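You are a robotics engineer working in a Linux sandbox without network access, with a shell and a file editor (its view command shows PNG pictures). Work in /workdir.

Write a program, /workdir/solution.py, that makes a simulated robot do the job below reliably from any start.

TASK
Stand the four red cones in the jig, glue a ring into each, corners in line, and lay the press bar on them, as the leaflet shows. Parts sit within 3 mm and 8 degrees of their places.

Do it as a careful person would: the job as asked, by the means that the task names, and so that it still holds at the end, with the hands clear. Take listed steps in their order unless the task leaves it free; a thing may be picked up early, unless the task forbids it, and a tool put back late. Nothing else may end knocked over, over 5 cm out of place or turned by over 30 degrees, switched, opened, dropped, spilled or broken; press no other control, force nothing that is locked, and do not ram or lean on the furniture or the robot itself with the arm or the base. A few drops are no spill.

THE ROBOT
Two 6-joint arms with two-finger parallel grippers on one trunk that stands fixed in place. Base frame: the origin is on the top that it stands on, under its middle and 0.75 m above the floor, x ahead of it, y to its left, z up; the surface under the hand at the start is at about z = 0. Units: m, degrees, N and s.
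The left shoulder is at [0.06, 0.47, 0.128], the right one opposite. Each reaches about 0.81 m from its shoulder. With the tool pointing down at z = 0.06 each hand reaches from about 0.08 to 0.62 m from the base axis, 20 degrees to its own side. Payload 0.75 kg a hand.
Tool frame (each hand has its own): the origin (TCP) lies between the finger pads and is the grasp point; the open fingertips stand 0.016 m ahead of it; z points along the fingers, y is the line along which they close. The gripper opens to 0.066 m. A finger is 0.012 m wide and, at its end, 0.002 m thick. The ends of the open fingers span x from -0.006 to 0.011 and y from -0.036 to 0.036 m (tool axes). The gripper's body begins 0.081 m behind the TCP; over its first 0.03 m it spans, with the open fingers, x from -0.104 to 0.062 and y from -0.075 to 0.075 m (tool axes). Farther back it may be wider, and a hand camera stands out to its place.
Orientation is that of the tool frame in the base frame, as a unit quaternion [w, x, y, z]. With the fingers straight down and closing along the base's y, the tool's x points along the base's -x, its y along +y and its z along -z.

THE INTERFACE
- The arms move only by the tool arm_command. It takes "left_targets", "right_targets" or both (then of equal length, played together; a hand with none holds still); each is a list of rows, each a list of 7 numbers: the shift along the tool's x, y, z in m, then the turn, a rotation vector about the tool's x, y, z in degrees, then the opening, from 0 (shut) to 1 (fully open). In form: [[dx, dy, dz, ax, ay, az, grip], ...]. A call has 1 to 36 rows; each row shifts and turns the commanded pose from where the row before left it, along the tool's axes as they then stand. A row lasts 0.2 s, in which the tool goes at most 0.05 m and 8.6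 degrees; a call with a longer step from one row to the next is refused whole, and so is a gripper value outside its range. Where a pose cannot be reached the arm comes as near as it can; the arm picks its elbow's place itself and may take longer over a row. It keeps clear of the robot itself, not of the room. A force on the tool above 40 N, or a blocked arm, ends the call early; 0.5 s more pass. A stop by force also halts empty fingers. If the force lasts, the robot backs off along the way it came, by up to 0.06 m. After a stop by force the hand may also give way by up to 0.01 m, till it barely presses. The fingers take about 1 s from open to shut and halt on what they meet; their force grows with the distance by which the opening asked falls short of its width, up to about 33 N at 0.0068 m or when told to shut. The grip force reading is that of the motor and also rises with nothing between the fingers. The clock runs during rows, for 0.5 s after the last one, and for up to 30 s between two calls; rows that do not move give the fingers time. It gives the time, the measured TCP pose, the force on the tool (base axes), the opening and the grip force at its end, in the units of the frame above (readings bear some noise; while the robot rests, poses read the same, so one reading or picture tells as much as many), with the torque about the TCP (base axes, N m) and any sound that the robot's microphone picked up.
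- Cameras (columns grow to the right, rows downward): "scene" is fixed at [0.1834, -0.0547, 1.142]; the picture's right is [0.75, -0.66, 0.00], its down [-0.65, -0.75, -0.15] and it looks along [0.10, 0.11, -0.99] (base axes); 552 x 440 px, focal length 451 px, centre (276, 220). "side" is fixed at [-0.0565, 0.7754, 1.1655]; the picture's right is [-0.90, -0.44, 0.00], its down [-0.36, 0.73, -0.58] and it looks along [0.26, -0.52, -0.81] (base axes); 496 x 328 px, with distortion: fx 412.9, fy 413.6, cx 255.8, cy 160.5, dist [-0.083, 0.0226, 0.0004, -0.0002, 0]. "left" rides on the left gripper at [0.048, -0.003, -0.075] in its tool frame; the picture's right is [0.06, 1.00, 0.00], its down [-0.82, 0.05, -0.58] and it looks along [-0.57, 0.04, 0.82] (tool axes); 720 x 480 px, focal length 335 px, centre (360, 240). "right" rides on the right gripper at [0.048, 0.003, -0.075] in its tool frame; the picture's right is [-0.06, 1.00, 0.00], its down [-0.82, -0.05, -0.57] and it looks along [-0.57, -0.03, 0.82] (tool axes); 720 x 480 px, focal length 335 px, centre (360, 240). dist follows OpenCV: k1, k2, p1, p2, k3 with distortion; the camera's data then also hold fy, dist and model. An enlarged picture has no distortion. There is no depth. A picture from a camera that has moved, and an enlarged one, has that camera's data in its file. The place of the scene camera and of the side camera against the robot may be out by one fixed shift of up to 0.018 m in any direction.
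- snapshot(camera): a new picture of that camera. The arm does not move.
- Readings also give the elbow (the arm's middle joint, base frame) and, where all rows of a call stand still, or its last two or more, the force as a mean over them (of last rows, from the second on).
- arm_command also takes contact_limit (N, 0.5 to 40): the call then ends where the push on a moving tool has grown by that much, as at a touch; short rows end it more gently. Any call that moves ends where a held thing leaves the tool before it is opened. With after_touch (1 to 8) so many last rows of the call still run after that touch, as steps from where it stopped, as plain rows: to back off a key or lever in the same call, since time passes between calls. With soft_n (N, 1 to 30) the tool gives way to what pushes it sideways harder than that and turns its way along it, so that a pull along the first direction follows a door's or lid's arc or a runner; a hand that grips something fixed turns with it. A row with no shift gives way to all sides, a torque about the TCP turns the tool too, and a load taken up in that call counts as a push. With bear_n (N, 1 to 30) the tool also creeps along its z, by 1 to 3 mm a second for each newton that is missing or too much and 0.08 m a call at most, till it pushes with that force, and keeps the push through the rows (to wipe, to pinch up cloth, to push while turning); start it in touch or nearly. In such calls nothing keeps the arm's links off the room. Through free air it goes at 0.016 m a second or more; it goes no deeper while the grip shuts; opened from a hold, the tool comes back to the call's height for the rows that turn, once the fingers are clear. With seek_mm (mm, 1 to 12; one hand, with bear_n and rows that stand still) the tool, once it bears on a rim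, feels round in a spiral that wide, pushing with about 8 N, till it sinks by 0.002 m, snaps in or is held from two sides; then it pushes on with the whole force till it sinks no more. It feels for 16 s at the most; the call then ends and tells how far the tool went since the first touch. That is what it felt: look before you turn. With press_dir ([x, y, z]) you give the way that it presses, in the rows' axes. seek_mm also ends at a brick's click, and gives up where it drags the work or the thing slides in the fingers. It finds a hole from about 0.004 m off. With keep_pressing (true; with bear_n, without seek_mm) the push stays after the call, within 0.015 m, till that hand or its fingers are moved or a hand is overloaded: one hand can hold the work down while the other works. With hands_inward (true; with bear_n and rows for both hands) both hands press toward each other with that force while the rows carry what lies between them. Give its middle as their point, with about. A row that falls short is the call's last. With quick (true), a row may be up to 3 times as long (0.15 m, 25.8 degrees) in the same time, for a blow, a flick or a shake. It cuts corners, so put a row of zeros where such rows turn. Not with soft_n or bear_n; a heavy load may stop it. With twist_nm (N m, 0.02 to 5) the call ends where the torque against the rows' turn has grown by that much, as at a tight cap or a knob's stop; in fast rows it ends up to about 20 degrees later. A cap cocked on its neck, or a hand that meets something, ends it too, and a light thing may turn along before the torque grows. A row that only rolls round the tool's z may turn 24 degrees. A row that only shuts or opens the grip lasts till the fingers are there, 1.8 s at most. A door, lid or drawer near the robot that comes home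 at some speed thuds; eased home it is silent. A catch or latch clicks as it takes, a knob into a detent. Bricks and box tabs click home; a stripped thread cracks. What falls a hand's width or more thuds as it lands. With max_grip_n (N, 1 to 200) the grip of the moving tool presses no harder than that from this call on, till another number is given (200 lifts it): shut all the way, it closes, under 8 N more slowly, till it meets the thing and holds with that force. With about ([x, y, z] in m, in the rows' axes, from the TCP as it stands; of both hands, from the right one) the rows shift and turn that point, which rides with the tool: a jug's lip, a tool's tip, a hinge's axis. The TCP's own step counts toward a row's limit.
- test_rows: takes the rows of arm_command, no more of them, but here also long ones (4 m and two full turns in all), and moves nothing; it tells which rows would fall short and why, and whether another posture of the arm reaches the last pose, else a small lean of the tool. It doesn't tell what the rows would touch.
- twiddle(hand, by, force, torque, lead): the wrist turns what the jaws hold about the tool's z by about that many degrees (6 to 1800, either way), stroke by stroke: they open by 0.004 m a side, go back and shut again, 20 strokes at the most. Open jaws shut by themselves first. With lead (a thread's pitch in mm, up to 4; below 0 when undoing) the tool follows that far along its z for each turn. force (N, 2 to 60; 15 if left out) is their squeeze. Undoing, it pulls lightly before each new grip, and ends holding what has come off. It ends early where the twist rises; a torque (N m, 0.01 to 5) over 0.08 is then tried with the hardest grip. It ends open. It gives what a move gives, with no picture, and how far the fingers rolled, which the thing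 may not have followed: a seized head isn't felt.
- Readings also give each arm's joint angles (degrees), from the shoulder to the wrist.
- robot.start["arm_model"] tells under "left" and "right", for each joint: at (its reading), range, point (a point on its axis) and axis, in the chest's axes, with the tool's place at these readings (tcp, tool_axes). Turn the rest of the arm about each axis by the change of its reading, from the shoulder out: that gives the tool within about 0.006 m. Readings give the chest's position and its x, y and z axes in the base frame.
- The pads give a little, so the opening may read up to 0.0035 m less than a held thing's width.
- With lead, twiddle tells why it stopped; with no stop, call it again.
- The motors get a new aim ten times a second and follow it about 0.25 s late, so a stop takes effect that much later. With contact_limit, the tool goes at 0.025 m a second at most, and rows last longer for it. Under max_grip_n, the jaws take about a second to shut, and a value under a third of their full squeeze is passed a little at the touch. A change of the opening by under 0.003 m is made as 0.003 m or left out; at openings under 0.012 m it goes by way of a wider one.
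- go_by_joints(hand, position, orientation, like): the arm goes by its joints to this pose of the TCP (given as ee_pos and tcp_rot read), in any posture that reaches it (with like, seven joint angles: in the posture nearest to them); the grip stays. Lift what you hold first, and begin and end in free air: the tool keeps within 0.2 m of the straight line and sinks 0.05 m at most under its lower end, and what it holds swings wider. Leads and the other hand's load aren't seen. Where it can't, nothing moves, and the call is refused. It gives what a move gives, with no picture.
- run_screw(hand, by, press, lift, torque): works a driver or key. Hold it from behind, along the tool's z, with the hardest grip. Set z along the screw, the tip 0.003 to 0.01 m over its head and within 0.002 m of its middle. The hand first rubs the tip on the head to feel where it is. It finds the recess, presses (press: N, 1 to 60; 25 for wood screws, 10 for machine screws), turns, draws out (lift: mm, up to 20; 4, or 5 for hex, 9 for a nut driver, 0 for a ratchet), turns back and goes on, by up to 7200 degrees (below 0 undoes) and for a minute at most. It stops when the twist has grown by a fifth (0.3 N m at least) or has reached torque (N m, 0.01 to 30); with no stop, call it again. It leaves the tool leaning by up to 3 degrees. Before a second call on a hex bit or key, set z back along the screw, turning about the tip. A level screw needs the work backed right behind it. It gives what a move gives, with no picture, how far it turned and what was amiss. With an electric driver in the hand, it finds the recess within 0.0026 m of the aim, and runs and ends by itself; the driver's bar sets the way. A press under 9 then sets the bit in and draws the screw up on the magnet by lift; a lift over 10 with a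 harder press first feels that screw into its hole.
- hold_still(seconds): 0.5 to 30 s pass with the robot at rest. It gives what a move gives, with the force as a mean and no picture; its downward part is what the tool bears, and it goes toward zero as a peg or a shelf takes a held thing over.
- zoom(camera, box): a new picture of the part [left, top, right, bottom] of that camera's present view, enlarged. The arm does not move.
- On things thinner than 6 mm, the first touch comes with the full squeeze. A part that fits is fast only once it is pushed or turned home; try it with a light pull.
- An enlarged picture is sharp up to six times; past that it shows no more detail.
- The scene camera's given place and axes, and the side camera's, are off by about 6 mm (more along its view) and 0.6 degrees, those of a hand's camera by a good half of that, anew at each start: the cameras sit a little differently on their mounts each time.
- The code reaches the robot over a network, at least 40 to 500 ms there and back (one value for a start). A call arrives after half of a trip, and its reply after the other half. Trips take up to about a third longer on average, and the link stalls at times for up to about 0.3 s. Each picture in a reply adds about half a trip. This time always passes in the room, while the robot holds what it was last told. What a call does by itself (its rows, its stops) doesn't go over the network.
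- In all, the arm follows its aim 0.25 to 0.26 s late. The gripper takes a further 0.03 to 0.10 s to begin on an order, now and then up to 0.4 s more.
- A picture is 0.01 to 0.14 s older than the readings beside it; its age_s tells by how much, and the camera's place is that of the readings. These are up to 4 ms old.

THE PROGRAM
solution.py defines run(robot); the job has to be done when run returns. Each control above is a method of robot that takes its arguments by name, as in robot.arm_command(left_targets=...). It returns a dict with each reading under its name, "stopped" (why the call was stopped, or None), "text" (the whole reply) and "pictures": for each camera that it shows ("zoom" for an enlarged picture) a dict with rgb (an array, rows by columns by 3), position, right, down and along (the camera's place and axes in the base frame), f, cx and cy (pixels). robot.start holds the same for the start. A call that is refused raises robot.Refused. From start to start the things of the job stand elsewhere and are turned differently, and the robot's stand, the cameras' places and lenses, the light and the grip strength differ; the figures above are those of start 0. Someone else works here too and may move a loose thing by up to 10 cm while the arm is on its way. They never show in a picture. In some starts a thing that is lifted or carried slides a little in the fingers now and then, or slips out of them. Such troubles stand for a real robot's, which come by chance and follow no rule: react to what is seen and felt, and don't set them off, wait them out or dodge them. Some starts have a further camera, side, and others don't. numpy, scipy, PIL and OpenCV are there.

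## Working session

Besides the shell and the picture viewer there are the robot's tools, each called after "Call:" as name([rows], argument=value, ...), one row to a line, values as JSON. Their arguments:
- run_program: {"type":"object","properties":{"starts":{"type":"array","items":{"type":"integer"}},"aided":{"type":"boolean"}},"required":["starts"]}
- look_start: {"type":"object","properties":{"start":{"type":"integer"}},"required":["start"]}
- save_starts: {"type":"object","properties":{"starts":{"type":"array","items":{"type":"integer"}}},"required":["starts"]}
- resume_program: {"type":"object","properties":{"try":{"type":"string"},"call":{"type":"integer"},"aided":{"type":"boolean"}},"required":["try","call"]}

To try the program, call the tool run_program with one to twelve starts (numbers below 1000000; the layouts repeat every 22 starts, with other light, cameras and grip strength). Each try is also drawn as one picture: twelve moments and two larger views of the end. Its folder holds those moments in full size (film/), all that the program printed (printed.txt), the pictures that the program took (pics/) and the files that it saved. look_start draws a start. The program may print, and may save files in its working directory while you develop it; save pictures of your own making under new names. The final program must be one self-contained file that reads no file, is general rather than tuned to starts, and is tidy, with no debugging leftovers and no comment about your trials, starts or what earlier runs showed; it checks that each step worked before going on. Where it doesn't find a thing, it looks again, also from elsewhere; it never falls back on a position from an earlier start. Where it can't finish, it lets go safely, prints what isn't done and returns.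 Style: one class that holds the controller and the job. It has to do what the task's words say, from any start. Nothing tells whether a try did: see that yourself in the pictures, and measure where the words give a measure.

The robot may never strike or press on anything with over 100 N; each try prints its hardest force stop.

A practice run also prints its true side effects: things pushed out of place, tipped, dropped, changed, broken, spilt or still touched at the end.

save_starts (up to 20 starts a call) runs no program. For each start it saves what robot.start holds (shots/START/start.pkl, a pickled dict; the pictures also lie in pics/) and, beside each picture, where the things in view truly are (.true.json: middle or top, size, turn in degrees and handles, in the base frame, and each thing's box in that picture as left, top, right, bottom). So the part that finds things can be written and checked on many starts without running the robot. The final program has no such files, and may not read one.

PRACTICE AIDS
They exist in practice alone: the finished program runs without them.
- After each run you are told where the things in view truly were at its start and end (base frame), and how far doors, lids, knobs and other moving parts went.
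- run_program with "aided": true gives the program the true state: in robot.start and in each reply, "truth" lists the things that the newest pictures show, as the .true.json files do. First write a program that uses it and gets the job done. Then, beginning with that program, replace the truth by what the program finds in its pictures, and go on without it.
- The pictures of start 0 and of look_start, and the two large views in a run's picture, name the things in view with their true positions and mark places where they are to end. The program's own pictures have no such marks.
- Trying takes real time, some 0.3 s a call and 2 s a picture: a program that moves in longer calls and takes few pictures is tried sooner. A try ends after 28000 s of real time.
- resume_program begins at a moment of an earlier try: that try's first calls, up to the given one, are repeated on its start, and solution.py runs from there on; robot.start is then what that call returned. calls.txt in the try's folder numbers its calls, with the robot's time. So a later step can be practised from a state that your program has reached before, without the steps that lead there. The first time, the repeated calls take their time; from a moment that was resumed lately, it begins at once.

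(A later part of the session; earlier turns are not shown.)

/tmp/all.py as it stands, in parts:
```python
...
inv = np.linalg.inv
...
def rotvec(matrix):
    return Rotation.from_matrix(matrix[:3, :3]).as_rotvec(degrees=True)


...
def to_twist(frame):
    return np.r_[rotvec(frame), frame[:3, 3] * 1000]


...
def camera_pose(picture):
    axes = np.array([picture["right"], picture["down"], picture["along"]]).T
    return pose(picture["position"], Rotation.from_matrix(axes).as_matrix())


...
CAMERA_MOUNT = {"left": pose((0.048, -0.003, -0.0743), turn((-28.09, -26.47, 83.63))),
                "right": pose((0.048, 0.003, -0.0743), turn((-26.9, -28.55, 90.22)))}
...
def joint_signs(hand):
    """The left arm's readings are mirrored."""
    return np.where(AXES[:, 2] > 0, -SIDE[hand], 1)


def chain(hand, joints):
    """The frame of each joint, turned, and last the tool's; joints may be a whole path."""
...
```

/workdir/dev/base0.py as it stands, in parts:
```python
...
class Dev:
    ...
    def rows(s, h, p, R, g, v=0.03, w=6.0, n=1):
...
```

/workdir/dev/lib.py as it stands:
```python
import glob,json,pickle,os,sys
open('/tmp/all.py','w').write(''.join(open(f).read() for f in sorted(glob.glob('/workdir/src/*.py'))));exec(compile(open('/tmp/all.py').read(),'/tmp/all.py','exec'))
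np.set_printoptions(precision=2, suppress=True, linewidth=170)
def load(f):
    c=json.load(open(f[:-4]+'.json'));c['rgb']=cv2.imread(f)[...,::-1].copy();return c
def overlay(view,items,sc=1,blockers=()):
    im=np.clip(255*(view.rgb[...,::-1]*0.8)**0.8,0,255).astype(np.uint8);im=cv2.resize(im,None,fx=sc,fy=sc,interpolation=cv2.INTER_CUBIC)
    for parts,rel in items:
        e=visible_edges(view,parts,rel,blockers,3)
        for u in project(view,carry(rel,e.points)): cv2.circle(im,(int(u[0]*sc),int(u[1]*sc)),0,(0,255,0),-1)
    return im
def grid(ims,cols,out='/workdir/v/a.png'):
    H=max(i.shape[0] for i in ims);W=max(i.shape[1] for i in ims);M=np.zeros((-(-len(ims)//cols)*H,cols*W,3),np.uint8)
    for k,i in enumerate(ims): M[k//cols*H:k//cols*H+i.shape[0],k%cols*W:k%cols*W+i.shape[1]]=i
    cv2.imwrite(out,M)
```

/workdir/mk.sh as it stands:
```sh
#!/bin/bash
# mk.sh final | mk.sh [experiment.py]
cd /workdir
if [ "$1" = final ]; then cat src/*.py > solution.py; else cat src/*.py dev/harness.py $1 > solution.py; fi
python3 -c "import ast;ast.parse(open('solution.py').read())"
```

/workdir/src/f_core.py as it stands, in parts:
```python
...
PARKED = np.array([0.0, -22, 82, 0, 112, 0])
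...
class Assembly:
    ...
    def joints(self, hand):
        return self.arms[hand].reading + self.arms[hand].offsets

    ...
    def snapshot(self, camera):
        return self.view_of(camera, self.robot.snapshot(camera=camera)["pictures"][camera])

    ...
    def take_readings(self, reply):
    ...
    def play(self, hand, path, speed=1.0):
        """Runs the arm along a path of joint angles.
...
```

View /workdir/v/a.png

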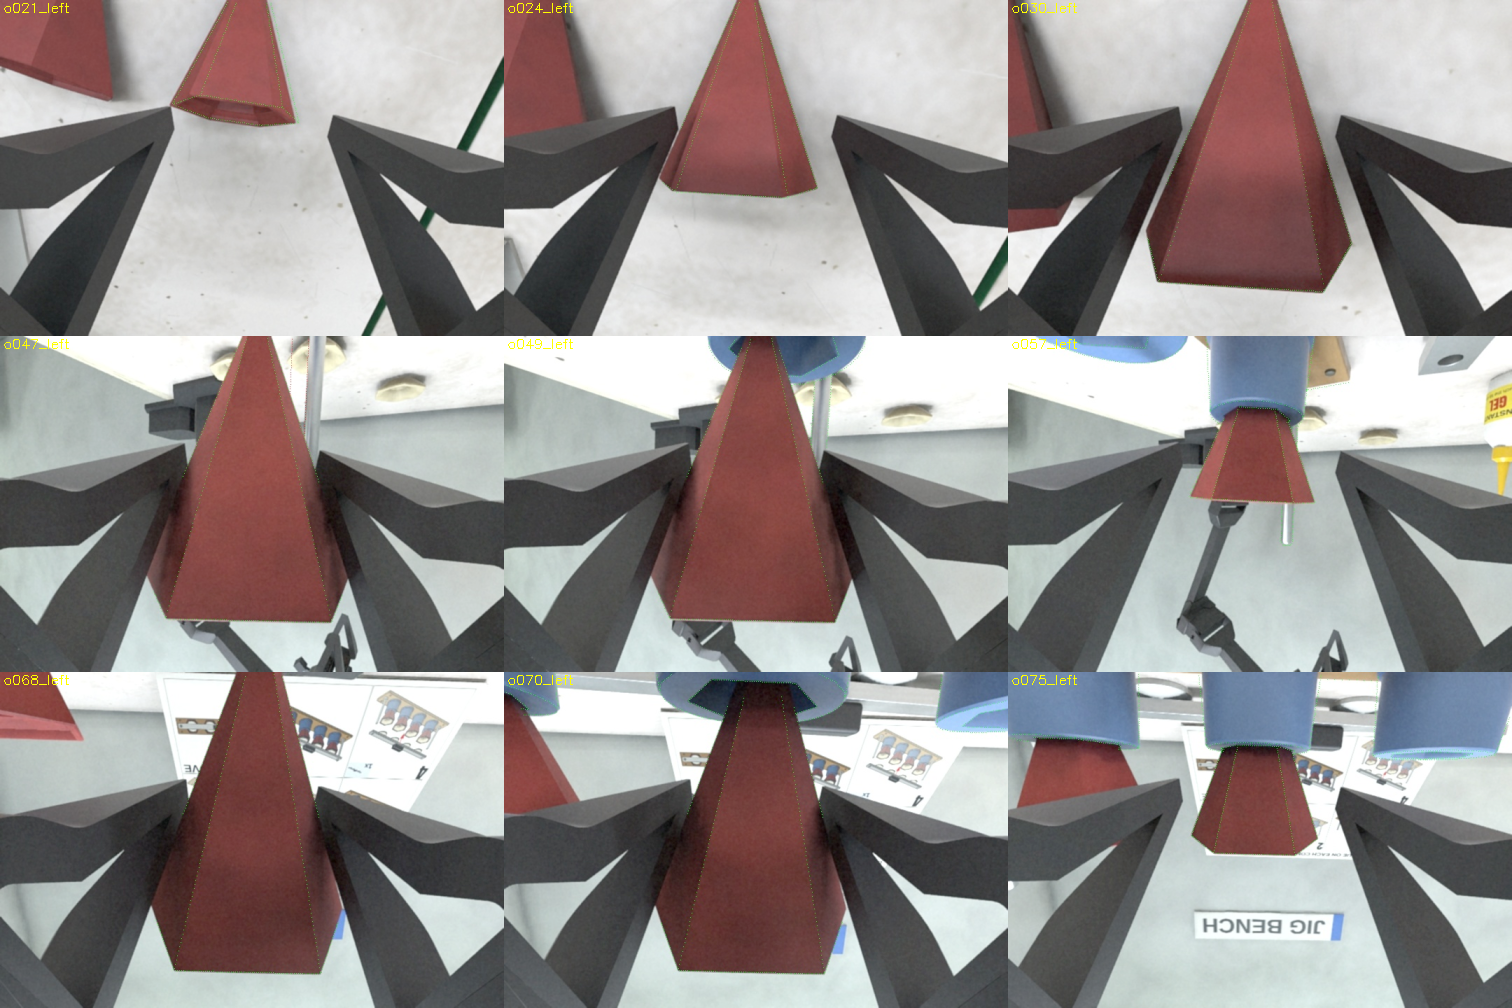

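```bash
cd /workdir; cat > dev/x_play.py <<'E'
def main(job):
    r = job.robot; rng = np.random.default_rng(1); D = []
    job.take_readings(r.hold_still(seconds=0.5))
    for hand, q in (('left', [-15, 10, 100, 0, 70, -10]), ('left', [-50, 20, 80, -50, 60, 70]), ('right', [50, 10, 75, 0, 95, 20])):
        if hand == 'right': job.play('left', np.linspace(job.joints('left'), PARKED, 20))
        job.play(hand, np.linspace(job.joints(hand), q, 20)); a = job.arms[hand]; c0 = a.command.copy()
        for i in range(36):
            n = (1, 3, 6)[i // 12]
            c = c0 + rng.uniform(-1.3, 1.3, 6); rows = []
            for cc in np.linspace(a.command, c, n + 1)[1:]:
                T = chain(hand, cc)[-1]; st = inv(a.commanded_tool) @ T; a.commanded_tool = T
                rows.append([*map(float, st[:3, 3]), *map(float, rotvec(st)), 1.0])
            a.command = c
            rep = r.arm_command(**{hand + '_targets': rows}); job.take_readings(rep)
            rec = dict(hand=hand, q=q, n=n, c=c, j=np.delete(rep[hand + '_joint angles'], 2) * joint_signs(hand), f=a.reading.copy(), tool=a.tool.copy())
            if i % 3 == 0:
                rep = r.hold_still(seconds=0.6); job.take_readings(rep)
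                rec.update(j2=np.delete(rep[hand + '_joint angles'], 2) * joint_signs(hand), f2=a.reading.copy(), tool2=a.tool.copy())
                if i % 9 == 0: rec['cam'] = camera_pose(r.snapshot(camera=hand)['pictures'][hand])
            D.append(rec)
    pickle.dump(D, open('play.pkl', 'wb'))
E
./mk.sh dev/x_play.py
```

```text
(no output)
```

Call:
run_program(starts=[4,2])

```text
start 4: the program ran to its end; ended at 259 s after 161 calls; force stops 0; side effects: none; picture: runs/011_start4/film.png
truly, at the start (base frame, m): red cone middle [0.27, 0.284, 0.018], turned 95.0 degrees; cream ring middle [0.13, -0.001, 0.008], turned -94.0 degrees; red cone middle [0.27, 0.396, 0.018], turned 86.0 degrees; cream ring middle [0.151, -0.349, 0.008], turned 12.0 degrees; red cone middle [0.4, 0.286, 0.018], turned 84.0 degrees; cream ring middle [0.25, -0.361, 0.008], turned 41.0 degrees; red cone middle [0.4, 0.394, 0.018], turned 93.0 degrees; cream ring middle [0.337, -0.492, 0.008], turned 22.0 degrees; press bar middle [0.412, -0.024, 0.024], turned -96.0 degrees; gel glue bottle middle [0.447, -0.332, 0.054], turned -122.0 degrees
truly, at the end (base frame, m): red cone middle [0.27, 0.284, 0.018], turned 95.0 degrees; cream ring middle [0.13, -0.001, 0.008], turned -94.0 degrees; red cone middle [0.27, 0.396, 0.018], turned 86.0 degrees; cream ring middle [0.151, -0.349, 0.008], turned 12.0 degrees; red cone middle [0.4, 0.286, 0.018], turned 84.0 degrees; cream ring middle [0.25, -0.361, 0.008], turned 41.0 degrees; red cone middle [0.4, 0.394, 0.018], turned 93.0 degrees; cream ring middle [0.337, -0.492, 0.008], turned 22.0 degrees; press bar middle [0.412, -0.024, 0.024], turned -96.0 degrees; gel glue bottle middle [0.447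, -0.332, 0.054], turned -122.0 degrees; leaflet middle [0.628, 0.013, 0.133], turned -89.0 degrees

start 2: the program ran to its end; ended at 201 s after 161 calls; force stops 0; side effects: none; picture: runs/011_start2/film.png
truly, at the start (base frame, m): red cone middle [0.27, 0.284, 0.018], turned 95.0 degrees; cream ring middle [0.206, -0.421, 0.008], turned 2.0 degrees; red cone middle [0.27, 0.396, 0.018], turned 86.0 degrees; cream ring middle [0.283, -0.504, 0.008], turned 176.0 degrees; red cone middle [0.4, 0.286, 0.018], turned 84.0 degrees; cream ring middle [0.14, -0.294, 0.008], turned -39.0 degrees; red cone middle [0.4, 0.394, 0.018], turned 93.0 degrees; cream ring middle [0.308, -0.352, 0.008], turned -145.0 degrees; press bar middle [0.404, -0.023, 0.024], turned 90.0 degrees; gel glue bottle middle [0.435, -0.333, 0.054], turned -107.0 degrees
truly, at the end (base frame, m): red cone middle [0.27, 0.284, 0.018], turned 95.0 degrees; cream ring middle [0.206, -0.421, 0.008], turned 2.0 degrees; red cone middle [0.27, 0.396, 0.018], turned 86.0 degrees; cream ring middle [0.283, -0.504, 0.008], turned 176.0 degrees; red cone middle [0.4, 0.286, 0.018], turned 84.0 degrees; cream ring middle [0.14, -0.294, 0.008], turned -39.0 degrees; red cone middle [0.4, 0.394, 0.018], turned 93.0 degrees; cream ring middle [0.308, -0.352, 0.008], turned -145.0 degrees; press bar middle [0.404, -0.023, 0.024], turned 90.0 degrees; gel glue bottle middle [0.435, -0.333, 0.054], turned -107.0 degrees; leaflet middle [0.608, -0.101, 0.133], turned -85.0 degrees
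```

```bash
cd /workdir; cat > dev/an6.py <<'E'
exec(open('/workdir/dev/lib.py').read())
from scipy.optimize import least_squares
for st in (4,2):
    D=pickle.load(open(f'runs/011_start{st}/play.pkl','rb'))
    for b in range(3):
        B=D[36*b:36*b+36];print(st,B[0]['hand'],B[0]['q'])
        print('  f-j sd',np.std([d['f']-d['j'] for d in B],0),' hold change j',np.sqrt(np.mean([(d['j2']-d['j'])**2 for d in B if 'j2' in d],0)),'tool',np.sqrt(np.mean([to_twist(inv(d['tool'])@d['tool2'])**2 for d in B if 'j2' in d],0)))
        print('  cam',[to_twist(inv(d['tool2'])@d['cam']@inv(CAMERA_MOUNT[d['hand']]))[3:].round(1) for d in B if 'cam' in d])
        for n in (1,3,6):
            idx=[i for i in range(1,36) if B[i]['n']==n];C=np.array([B[i]['c'] for i in idx]);Q=np.array([B[i]['j'] for i in idx]);Q0=np.array([B[i-1].get('j2',B[i-1]['j']) for i in idx])
            o=[]
            for k in range(6):
                f=lambda x:np.clip(Q0[:,k],C[:,k]-x[0]-x[1],C[:,k]-x[0]+x[1])-Q[:,k]
                s=least_squares(f,[np.mean(C[:,k]-Q[:,k]),.2]);o.append((*s.x,s.fun.std()))
            o=np.array(o);print('   n',n,'bias',o[:,0],'w',o[:,1],'res',o[:,2])
E
python3 dev/an6.py
```

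```text
4 left [-15, 10, 100, 0, 70, -10]
  f-j sd [0.04 0.05 0.07 0.06 0.07 0.07]  hold change j [0.06 0.08 0.07 0.11 0.12 0.  ] tool [0.09 0.18 0.13 0.58 0.37 0.66]
  cam [array([ 0.4, -0.2, -0.6]), array([ 0.6, -0. , -0.5]), array([ 0.6,  0.2, -0.5]), array([ 0.7,  0.1, -0.2])]
   n 1 bias [-0.01 -0.69  0.16  0.14 -0.18 -0.35] w [0.39 0.73 0.41 0.24 0.21 0.32] res [0.09 0.09 0.1  0.08 0.24 0.1 ]
   n 3 bias [ 0.   -0.64  0.22  0.27 -0.34 -0.28] w [0.35 0.69 0.36 0.11 0.07 0.3 ] res [0.1  0.09 0.09 0.13 0.13 0.16]
   n 6 bias [ 0.05 -0.72  0.2   0.24 -0.34 -0.21] w [0.41 0.55 0.33 0.09 0.14 0.22] res [0.13 0.1  0.07 0.09 0.15 0.17]
4 left [-50, 20, 80, -50, 60, 70]
  f-j sd [0.03 0.05 0.07 0.07 0.09 0.08]  hold change j [0.08 0.06 0.09 0.09 0.1  0.04] tool [0.09 0.07 0.09 0.57 0.33 0.32]
  cam [array([-0.4, -0.7,  0.1]), array([ 0. , -0.6,  0.2]), array([-0.2, -0.7, -0.2]), array([-0.2, -0.4,  0.1])]
   n 1 bias [ 0.16 -0.92  0.39 -0.81 -0.4   0.5 ] w [0.27 0.78 0.56 0.18 0.17 0.25] res [0.1  0.05 0.17 0.15 0.17 0.13]
   n 3 bias [ 0.18 -1.12  0.26 -0.79 -0.33  0.3 ] w [ 0.32  0.7   0.51  0.18 -0.17  0.18] res [0.11 0.06 0.24 0.19 0.21 0.13]
   n 6 bias [ 0.14 -1.16  0.57 -0.87 -0.38  0.41] w [0.34 0.67 0.47 0.17 0.09 0.21] res [0.1  0.09 0.21 0.06 0.19 0.15]
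4 right [50, 10, 75, 0, 95, 20]
  f-j sd [0.04 0.04 0.07 0.06 0.07 0.05]  hold change j [0.06 0.05 0.08 0.08 0.12 0.04] tool [0.1  0.14 0.05 0.68 0.29 0.32]
  cam [array([ 0.1, -0.1,  0.4]), array([-0.1, -0.2,  0.2]), array([ 0.1, -0.2,  0.3]), array([ 0.1, -0. , -0.2])]
   n 1 bias [-0.25 -1.12  0.32  0.67 -0.19 -0.13] w [0.33 0.65 0.54 0.14 0.12 0.25] res [0.07 0.12 0.24 0.11 0.25 0.11]
   n 3 bias [-0.12 -1.05  0.44  0.61 -0.47 -0.01] w [0.36 0.57 0.31 0.06 0.17 0.31] res [0.09 0.12 0.12 0.15 0.19 0.13]
   n 6 bias [-0.14 -1.14  0.51  0.56 -0.37 -0.16] w [0.33 0.7  0.4  0.1  0.01 0.37] res [0.05 0.07 0.09 0.16 0.2  0.15]
2 left [-15, 10, 100, 0, 70, -10]
  f-j sd [0.04 0.04 0.06 0.06 0.08 0.08]  hold change j [0.04 0.06 0.06 0.04 0.1  0.03] tool [0.03 0.09 0.06 0.3  0.17 0.38]
  cam [array([ 0. , -0.7, -0.1]), array([ 0.2, -0.5, -0.5]), array([ 0.2, -0.6, -0.5]), array([ 0.2, -0.5, -0.4])]
   n 1 bias [-0.18 -0.53  0.09  0.07 -0.05 -0.19] w [0.3  0.54 0.34 0.16 0.26 0.29] res [0.16 0.11 0.11 0.13 0.19 0.08]
   n 3 bias [-0.01 -0.64  0.32  0.06 -0.23 -0.08] w [0.33 0.57 0.39 0.16 0.16 0.28] res [0.13 0.13 0.11 0.07 0.16 0.15]
   n 6 bias [ 0.08 -0.68  0.25  0.14 -0.32  0.07] w [0.26 0.53 0.23 0.06 0.12 0.24] res [0.09 0.06 0.08 0.13 0.16 0.13]
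2 left [-50, 20, 80, -50, 60, 70]
  f-j sd [0.03 0.05 0.06 0.06 0.07 0.08]  hold change j [0.   0.03 0.06 0.06 0.05 0.03] tool [0.1  0.09 0.04 0.28 0.18 0.12]
  cam [array([-0.3,  0.2,  0.2]), array([-0.1,  0. ,  0.4]), array([-0.5,  0.3,  0.3]), array([-0.6,  0.2, -0.1])]
   n 1 bias [ 0.14 -0.96  0.29 -0.94 -0.11  0.41] w [0.2  0.79 0.42 0.18 0.09 0.31] res [0.12 0.08 0.2  0.16 0.21 0.14]
   n 3 bias [ 0.04 -1.07  0.29 -0.82 -0.16  0.25] w [0.2  0.73 0.55 0.3  0.12 0.29] res [0.08 0.13 0.17 0.18 0.21 0.21]
   n 6 bias [ 0.04 -1.03  0.48 -1.   -0.21  0.44] w [0.3  0.74 0.26 0.23 0.16 0.41] res [0.07 0.02 0.11 0.21 0.15 0.26]
2 right [50, 10, 75, 0, 95, 20]
  f-j sd [0.05 0.04 0.07 0.06 0.05 0.06]  hold change j [0.04 0.   0.09 0.05 0.12 0.03] tool [0.07 0.08 0.07 0.25 0.24 0.37]
  cam [array([ 0. , -0.1, -0.2]), array([ 0.1, -0.2,  0. ]), array([ 0.1, -0.5,  0.1]), array([ 0.3,  0.2, -0.1])]
   n 1 bias [-0.26 -0.9   0.08  0.67 -0.28 -0.09] w [0.37 0.58 0.39 0.21 0.18 0.31] res [0.14 0.06 0.09 0.11 0.08 0.11]
   n 3 bias [-0.18 -0.97  0.3   0.7  -0.37 -0.01] w [0.34 0.58 0.49 0.15 0.08 0.31] res [0.08 0.08 0.14 0.1  0.09 0.15]
   n 6 bias [-0.11 -1.06  0.34  0.61 -0.34 -0.11] w [0.29 0.6  0.39 0.11 0.1  0.33] res [0.05 0.11 0.1  0.1  0.17 0.13]
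```

```bash
cd /workdir && ls -la . src dev runs && wc -l src/*.py dev/*.py && cat mk.sh
```

```text
.:
total 104
drwxr-xr-x  9 agent agent  4096 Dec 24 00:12 .
drwxr-xr-x 22 root  root   4096 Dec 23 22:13 ..
drwxr-xr-x  2 agent agent  4096 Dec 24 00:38 dev
-rwxr-xr-x  1 agent agent   232 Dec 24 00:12 mk.sh
drwxr-xr-x  2 agent agent  4096 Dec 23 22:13 pics
drwxr-xr-x 14 agent agent  4096 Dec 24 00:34 runs
drwxr-xr-x 42 agent agent  4096 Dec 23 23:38 shots
-rw-r--r--  1 agent agent 62188 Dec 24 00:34 solution.py
drwxr-xr-x  2 agent agent  4096 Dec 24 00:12 src
drwxr-xr-x  3 agent agent  4096 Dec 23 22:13 start0
drwxr-xr-x  2 agent agent  4096 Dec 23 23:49 v

dev:
total 192
drwxr-xr-x 2 agent agent  4096 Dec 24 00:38 .
drwxr-xr-x 9 agent agent  4096 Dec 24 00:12 ..
-rw-r--r-- 1 agent agent  1835 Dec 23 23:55 an4.py
-rw-r--r-- 1 agent agent  1484 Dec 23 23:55 an5.py
-rw-r--r-- 1 agent agent  1126 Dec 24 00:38 an6.py
-rw-r--r-- 1 agent agent  3611 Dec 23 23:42 base0.py
-rw-r--r-- 1 agent agent 62108 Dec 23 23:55 cal.pkl
-rw-r--r-- 1 agent agent   847 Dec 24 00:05 chk.py
-rw-r--r-- 1 agent agent  1967 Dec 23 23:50 col.py
-rw-r--r-- 1 agent agent  1533 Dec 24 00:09 det.py
-rw-r--r-- 1 agent agent   729 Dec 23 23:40 e1.py
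-rw-r--r-- 1 agent agent  1517 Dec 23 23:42 e2.py
-rw-r--r-- 1 agent agent  1164 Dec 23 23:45 e3.py
-rw-r--r-- 1 agent agent   966 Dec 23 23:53 e4.py
-rw-r--r-- 1 agent agent   610 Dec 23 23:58 e5.py
-rw-r--r-- 1 agent agent  1431 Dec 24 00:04 fit2.py
-rw-r--r-- 1 agent agent  1149 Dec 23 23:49 fitbar.py
-rw-r--r-- 1 agent agent  1999 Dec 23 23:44 fitcone.py
-rw-r--r-- 1 agent agent  2102 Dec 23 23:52 fitfinger.py
-rw-r--r-- 1 agent agent  1872 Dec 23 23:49 fitjig0.py
-rw-r--r-- 1 agent agent   639 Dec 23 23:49 fitjig1.py
-rw-r--r-- 1 agent agent  5243 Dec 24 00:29 harness.py
-rw-r--r-- 1 agent agent  1828 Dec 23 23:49 j0.pkl
-rw-r--r-- 1 agent agent  2299 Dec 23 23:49 j1.pkl
-rw-r--r-- 1 agent agent  1024 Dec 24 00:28 lib.py
-rwxr-xr-x 1 agent agent   802 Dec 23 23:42 mont.py
-rw-r--r-- 1 agent agent   693 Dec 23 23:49 mount.py
-rw-r--r-- 1 agent agent  2006 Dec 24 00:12 plan1.py
-rw-r--r-- 1 agent agent  1441 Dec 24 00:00 rect.py
-rw-r--r-- 1 agent agent  6764 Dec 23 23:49 v0.py
-rw-r--r-- 1 agent agent  1475 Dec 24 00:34 x_play.py

runs:
total 56
drwxr-xr-x 14 agent agent 4096 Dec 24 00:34 .
drwxr-xr-x  9 agent agent 4096 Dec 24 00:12 ..
drwxr-xr-x  4 agent agent 4096 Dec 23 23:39 003_start4
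drwxr-xr-x  4 agent agent 4096 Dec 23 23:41 004_start4
drwxr-xr-x  4 agent agent 4096 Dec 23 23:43 005_start4
drwxr-xr-x  4 agent agent 4096 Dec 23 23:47 006_start4
drwxr-xr-x  4 agent agent 4096 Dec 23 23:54 007_start2
drwxr-xr-x  4 agent agent 4096 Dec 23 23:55 007_start4
drwxr-xr-x  4 agent agent 4096 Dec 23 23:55 007_start5
drwxr-xr-x  4 agent agent 4096 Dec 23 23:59 008_start2
drwxr-xr-x  4 agent agent 4096 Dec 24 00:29 009_start4
drwxr-xr-x  4 agent agent 4096 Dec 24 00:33 010_start4
drwxr-xr-x  4 agent agent 4096 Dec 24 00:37 011_start2
drwxr-xr-x  4 agent agent 4096 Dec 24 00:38 011_start4

src:
total 80
drwxr-xr-x 2 agent agent  4096 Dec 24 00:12 .
drwxr-xr-x 9 agent agent  4096 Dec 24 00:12 ..
-rw-r--r-- 1 agent agent   518 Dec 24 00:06 a_head.py
-rw-r--r-- 1 agent agent  2182 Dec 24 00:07 b_geom.py
-rw-r--r-- 1 agent agent  6742 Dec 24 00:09 c_models.py
-rw-r--r-- 1 agent agent 13458 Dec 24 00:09 d_vision.py
-rw-r--r-- 1 agent agent  4918 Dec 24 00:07 e_arm.py
-rw-r--r-- 1 agent agent 21716 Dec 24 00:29 f_core.py
-rw-r--r-- 1 agent agent  5936 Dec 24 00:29 g_job.py
    14 src/a_head.py
    82 src/b_geom.py
   147 src/c_models.py
   274 src/d_vision.py
   106 src/e_arm.py
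   434 src/f_core.py
   132 src/g_job.py
    24 dev/an4.py
    23 dev/an5.py
    15 dev/an6.py
    69 dev/base0.py
    12 dev/chk.py
    27 dev/col.py
    28 dev/det.py
    20 dev/e1.py
    35 dev/e2.py
    21 dev/e3.py
    15 dev/e4.py
     9 dev/e5.py
    19 dev/fit2.py
    16 dev/fitbar.py
    30 dev/fitcone.py
    33 dev/fitfinger.py
    33 dev/fitjig0.py
    12 dev/fitjig1.py
    82 dev/harness.py
    15 dev/lib.py
    18 dev/mont.py
    12 dev/mount.py
    36 dev/plan1.py
    20 dev/rect.py
   113 dev/v0.py
    21 dev/x_play.py
  1947 total
#!/bin/bash
# mk.sh final | mk.sh [experiment.py]
cd /workdir
if [ "$1" = final ]; then cat src/*.py > solution.py; else cat src/*.py dev/harness.py $1 > solution.py; fi
python3 -c "import ast;ast.parse(open('solution.py').read())"
```

```bash
cd /workdir && cat src/a_head.py src/b_geom.py src/c_models.py
```

```text
"""Stand four cones in the jig, glue a ring into each and lay the press bar on them.

Every part is found by fitting the edges of a solid model to the pictures. The same fits
calibrate the arms, whose readings differ from where the hands truly are.
Lengths are in metres, angles in degrees; a twist is three degrees and three millimetres.
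"""
import itertools
from types import SimpleNamespace as Record

import cv2
import numpy as np
from scipy.spatial import ConvexHull
from scipy.spatial.transform import Rotation

# ---------------------------------------------------------------- geometry

X, Y, Z = np.eye(3)
inv = np.linalg.inv
norm = np.linalg.norm


def turn(vector):
    """Rotation matrix of a rotation vector."""
    return Rotation.from_rotvec(np.asarray(vector, float), degrees=True).as_matrix()


def rotvec(matrix):
    return Rotation.from_matrix(matrix[:3, :3]).as_rotvec(degrees=True)


def pose(position=(0, 0, 0), rotation=np.eye(3)):
    frame = np.eye(4)
    frame[:3, :3], frame[:3, 3] = rotation, position
    return frame


def spin(vector):
    return pose(rotation=turn(vector))


def carry(frame, points):
    return np.asarray(points) @ frame[:3, :3].T + frame[:3, 3]


def from_twist(twist):
    return pose(np.asarray(twist[3:]) / 1000, turn(twist[:3]))


def to_twist(frame):
    return np.r_[rotvec(frame), frame[:3, 3] * 1000]


def adjoint(frame):
    """Maps a small twist from the given frame into its parent."""
    rotation = frame[:3, :3]
    lever = np.cross(frame[:3, 3] * 1000 * np.pi / 180, rotation.T).T
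    return np.block([[rotation, np.zeros((3, 3))], [lever, rotation]])


def spread(*sigmas):
    """Covariance of independent errors."""
    return np.diag(np.square(np.maximum(sigmas, 1e-3)))


def heading(vector):
    return np.degrees(np.arctan2(vector[1], vector[0]))


def angle_between(a, b):
    return np.degrees(np.arctan2(norm(np.cross(a, b)), np.dot(a, b)))


def wrap(angle, period=360.0):
    return (angle + period / 2) % period - period / 2


def tool_axes(yaw, pitch=0.0, roll=0.0):
    """Fingers down, leant forward by pitch toward the heading yaw, then rolled."""
    return turn(yaw * Z) @ turn((180 - pitch) * Y) @ turn(roll * Z)


def raised(frame, height):
    return pose(height * Z) @ frame


def ramp(value, low, high):
    return np.clip((value - low) / (high - low), 0, 1)


def between(first, last, count):
    """So many poses along the straight way from the first to the last, which is among them."""
    shift, swing = last[:3, 3] - first[:3, 3], rotvec(inv(first) @ last)
    return [pose(first[:3, 3] + share * shift, first[:3, :3] @ turn(share * swing))
            for share in np.arange(1, count + 1) / count]


# ---------------------------------------------------------------- solid models (given in mm)

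def circle(radius, z, count=24, y=0.0, phase=0.0, depth=None):
    angles = np.radians(phase + np.arange(count) * 360 / count)
    return np.c_[radius * np.cos(angles), y + (depth or radius) * np.sin(angles), np.full(count, z)]


def hexagon(radius, z, y=0.0):
    """Corners on the y axis, flats facing x."""
    return circle(radius, z, 6, y, 30)


def block(xs, ys, zs):
    return np.array([[x, y, z] for x in xs for y in ys for z in zs], float)


def solid(colour, *points, marks=(), drawn=None):
    """Convex hull of the points with its edges; marks are closed lines on its upper face.

    drawn picks, by their two ends, the edges that are modelled well enough to be fitted.
    """
    points = np.vstack(points)
    hull = ConvexHull(points)
    normals = hull.equations[:, :3]
    ends, sides = [], []
    for face, corners in enumerate(hull.simplices):
        for k, other in enumerate(hull.neighbors[face]):
            edge = points[np.delete(corners, k)]
            if other > face and normals[face] @ normals[other] < 0.99999:
                if drawn is None or drawn(edge):
                    ends.append(edge)
                    sides.append((normals[face], normals[other]))
    creased = [a @ b < 0.8 for a, b in sides]
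    for line in marks:
        ends += list(np.stack([line, np.roll(line, -1, 0)], 1))
        sides += [(Z, Z)] * len(line)
        creased += [True] * len(line)
    return Record(colour=colour, ends=np.reshape(ends, (-1, 2, 3)) / 1000,
                  sides=np.reshape(sides, (-1, 2, 3)), creased=np.array(creased, bool),
                  planes=np.unique(hull.equations.round(6), axis=0) / [1, 1, 1, 1000],
                  corners=points / 1000)


SOCKET_Y = np.array([-0.15, -0.05, 0.05, 0.15])
SOCKET_TOP, PIN_Y, PIN_TOP = 0.0645, 0.212, 0.155
JIG = [solid("brown", block((-42, 42), (-235, 235), (0, 12)), drawn=lambda e: e[:, 2].min() > 1)]
JIG += [solid("blue", circle(33.6, 12, y=y), circle(29.1, 64.5, y=y),
              marks=[hexagon(21.6, 64.5, y)], drawn=lambda e: e[:, 2].max() > 13)
        for y in SOCKET_Y * 1000]
JIG += [solid("any", circle(5, 22, 16, y), circle(5, 153, 16, y), circle(4, 155, 16, y),
              drawn=lambda e: e[:, 2].max() > 23) for y in (-212, 212)]
JIG += [solid("any", circle(11, 12, y=y), circle(11, 22, y=y), drawn=lambda e: e[:, 2].max() > 13)
        for y in (-212, 212)]

# The cone's origin is the middle of its mouth, its tip on -z.
CONE = [solid("red", hexagon(41, 0), hexagon(2.3, -99))]
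CONE_LYING = pose((0, 0, 0.0336), turn(71.3 * Y))

RING = [solid("cream", hexagon(33.4, 16), hexagon(32.6, 13.5), circle(17, 0),
              drawn=lambda e: e[:, 2].min() > 15)]

BAR = [solid("steel", block((-14, 14), (-228, 228), (12, 24)),
             marks=[circle(6.4, 24, 16, y) for y in (-212, 212)]),
       solid("slate", block((-9.5, 9.5), (-34, 34), (24, 47.3)))]
BAR += [solid("any", circle(27, 0, y=y), circle(27, 2, y=y), circle(10, 10, y=y),
              drawn=lambda e: False) for y in SOCKET_Y * 1000]

BOTTLE = [solid("any", circle(17, 0, depth=11.5), circle(17, 50, depth=11.5), circle(7, 63)),
          solid("yellow", circle(7, 63, 16), circle(7, 72, 16)),
          solid("yellow", circle(3.5, 73, 12), circle(1, 108, 12))]


# What stands round the work: the robot's own pole and bases, and, from the jig, the bench's walls.
FLOOR = [solid("any", block((-300, 1000), (-1200, 1200), (-100, 0)))]
STAND = [solid("any", circle(radius, 0, 12), circle(radius, top, 12))
         for radius, top in ((24, 1100), (55, 40))]
BASE = [solid("any", circle(radius, 0, 12), circle(radius, top, 12))
        for radius, top in ((100, 22), (62, 165))]
WALLS = [solid("any", block((-700, 600), (-800, -625), (-100, 1000))),
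         solid("any", block((430, 600), (-800, 1200), (-100, 1000)))]
LEAFLET = [solid("any", block((225, 430), (-310, 310), [0]), block((345, 430), (-310, 310), [250]))]


def edge_balls(parts):
    """Small balls along a model's outline, to stand for it while it is carried."""
    points = []
    for part in parts:
        for corner, other in itertools.combinations(part.corners[::1 + len(part.corners) // 14], 2):
            points += list(np.linspace(corner, other, 2 + int(norm(other - corner) / 0.02)))
    points = np.array(points)
    outermost = np.argsort(-norm(points - points.mean(0), axis=1))
    _, first = np.unique((points[outermost] / 0.02).round(), axis=0, return_index=True)
    return np.c_[points[outermost][first], np.full(len(first), 0.001)]


def kind(parts, count, colour, height, radius, headings, rest=np.eye(4), usual=0.75):
    """A sort of thing. It shows as a patch of a colour, at a height and of a radius.

    rest is its pose on the bench under that patch, headings the turns to try, and usual the
    share of its edges that a good fit finds.
    """
    return Record(parts=parts, count=count, colour=colour, height=height, radius=radius, rest=rest,
                  headings=headings, usual=usual, balls=edge_balls(parts))


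KINDS = {
    "jig": kind(JIG, 1, "blue", 0.05, 0.03, (0,), pose((0, 0.05, 0)), usual=0.7),
    "cone": kind(CONE, 4, "red", 0.03, 0.03, sorted(range(-180, 180, 24), key=abs),
                 pose((0.027, 0, 0)) @ CONE_LYING),
    "bar": kind(BAR, 1, "slate", 0.045, 0.014, sorted(range(-90, 90, 10), key=abs), usual=0.7),
    "ring": kind(RING, 4, "cream", 0.015, 0.028, (0, 20, 40)),
    "bottle": kind(BOTTLE, 1, "yellow", 0.055, 0.009, (90, 45, 135, 0), usual=0.65),
}


def kind_of(name):
    return KINDS[name.split()[0]]


def names_of(label):
    count = KINDS[label].count
    return [label] if count == 1 else [f"{label} {k + 1}" for k in range(count)]


def mirrored(width, colour, points, **options):
    """A pair of finger solids at an opening, in the tool frame."""
    points = np.array(points, float) + [0, width * 500, 0]
    return [solid(colour, points * [1, side, 1], **options) for side in (-1, 1)]


def fingertips(width):
    """The outline of the fingers' ends."""
    points = [[8.9, 0, 16], [-1.1, 0, 16], [8.9, 1.5, 16], [-1.1, 1.5, 16],
              [-10.6, 0, -45], [-10.6, 20, -45], [18.6, 0, -30], [18.6, 20, -30]]
    parts = mirrored(width, "dark", points, drawn=lambda e: e[:, 2].max() > 0)
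    for part in parts:
        part.creased[:] = False
    return parts


def finger_shadow(width):
    """A little more than the fingers cover in their camera's picture."""
    return mirrored(width, "dark", np.vstack([block((-2.3, 10), (-1, 2.5), [17]),
                                              block((-13, 21), (-1, 21), [-30]),
                                              block((-17, 29), (-1, 21), [-62])]))
```

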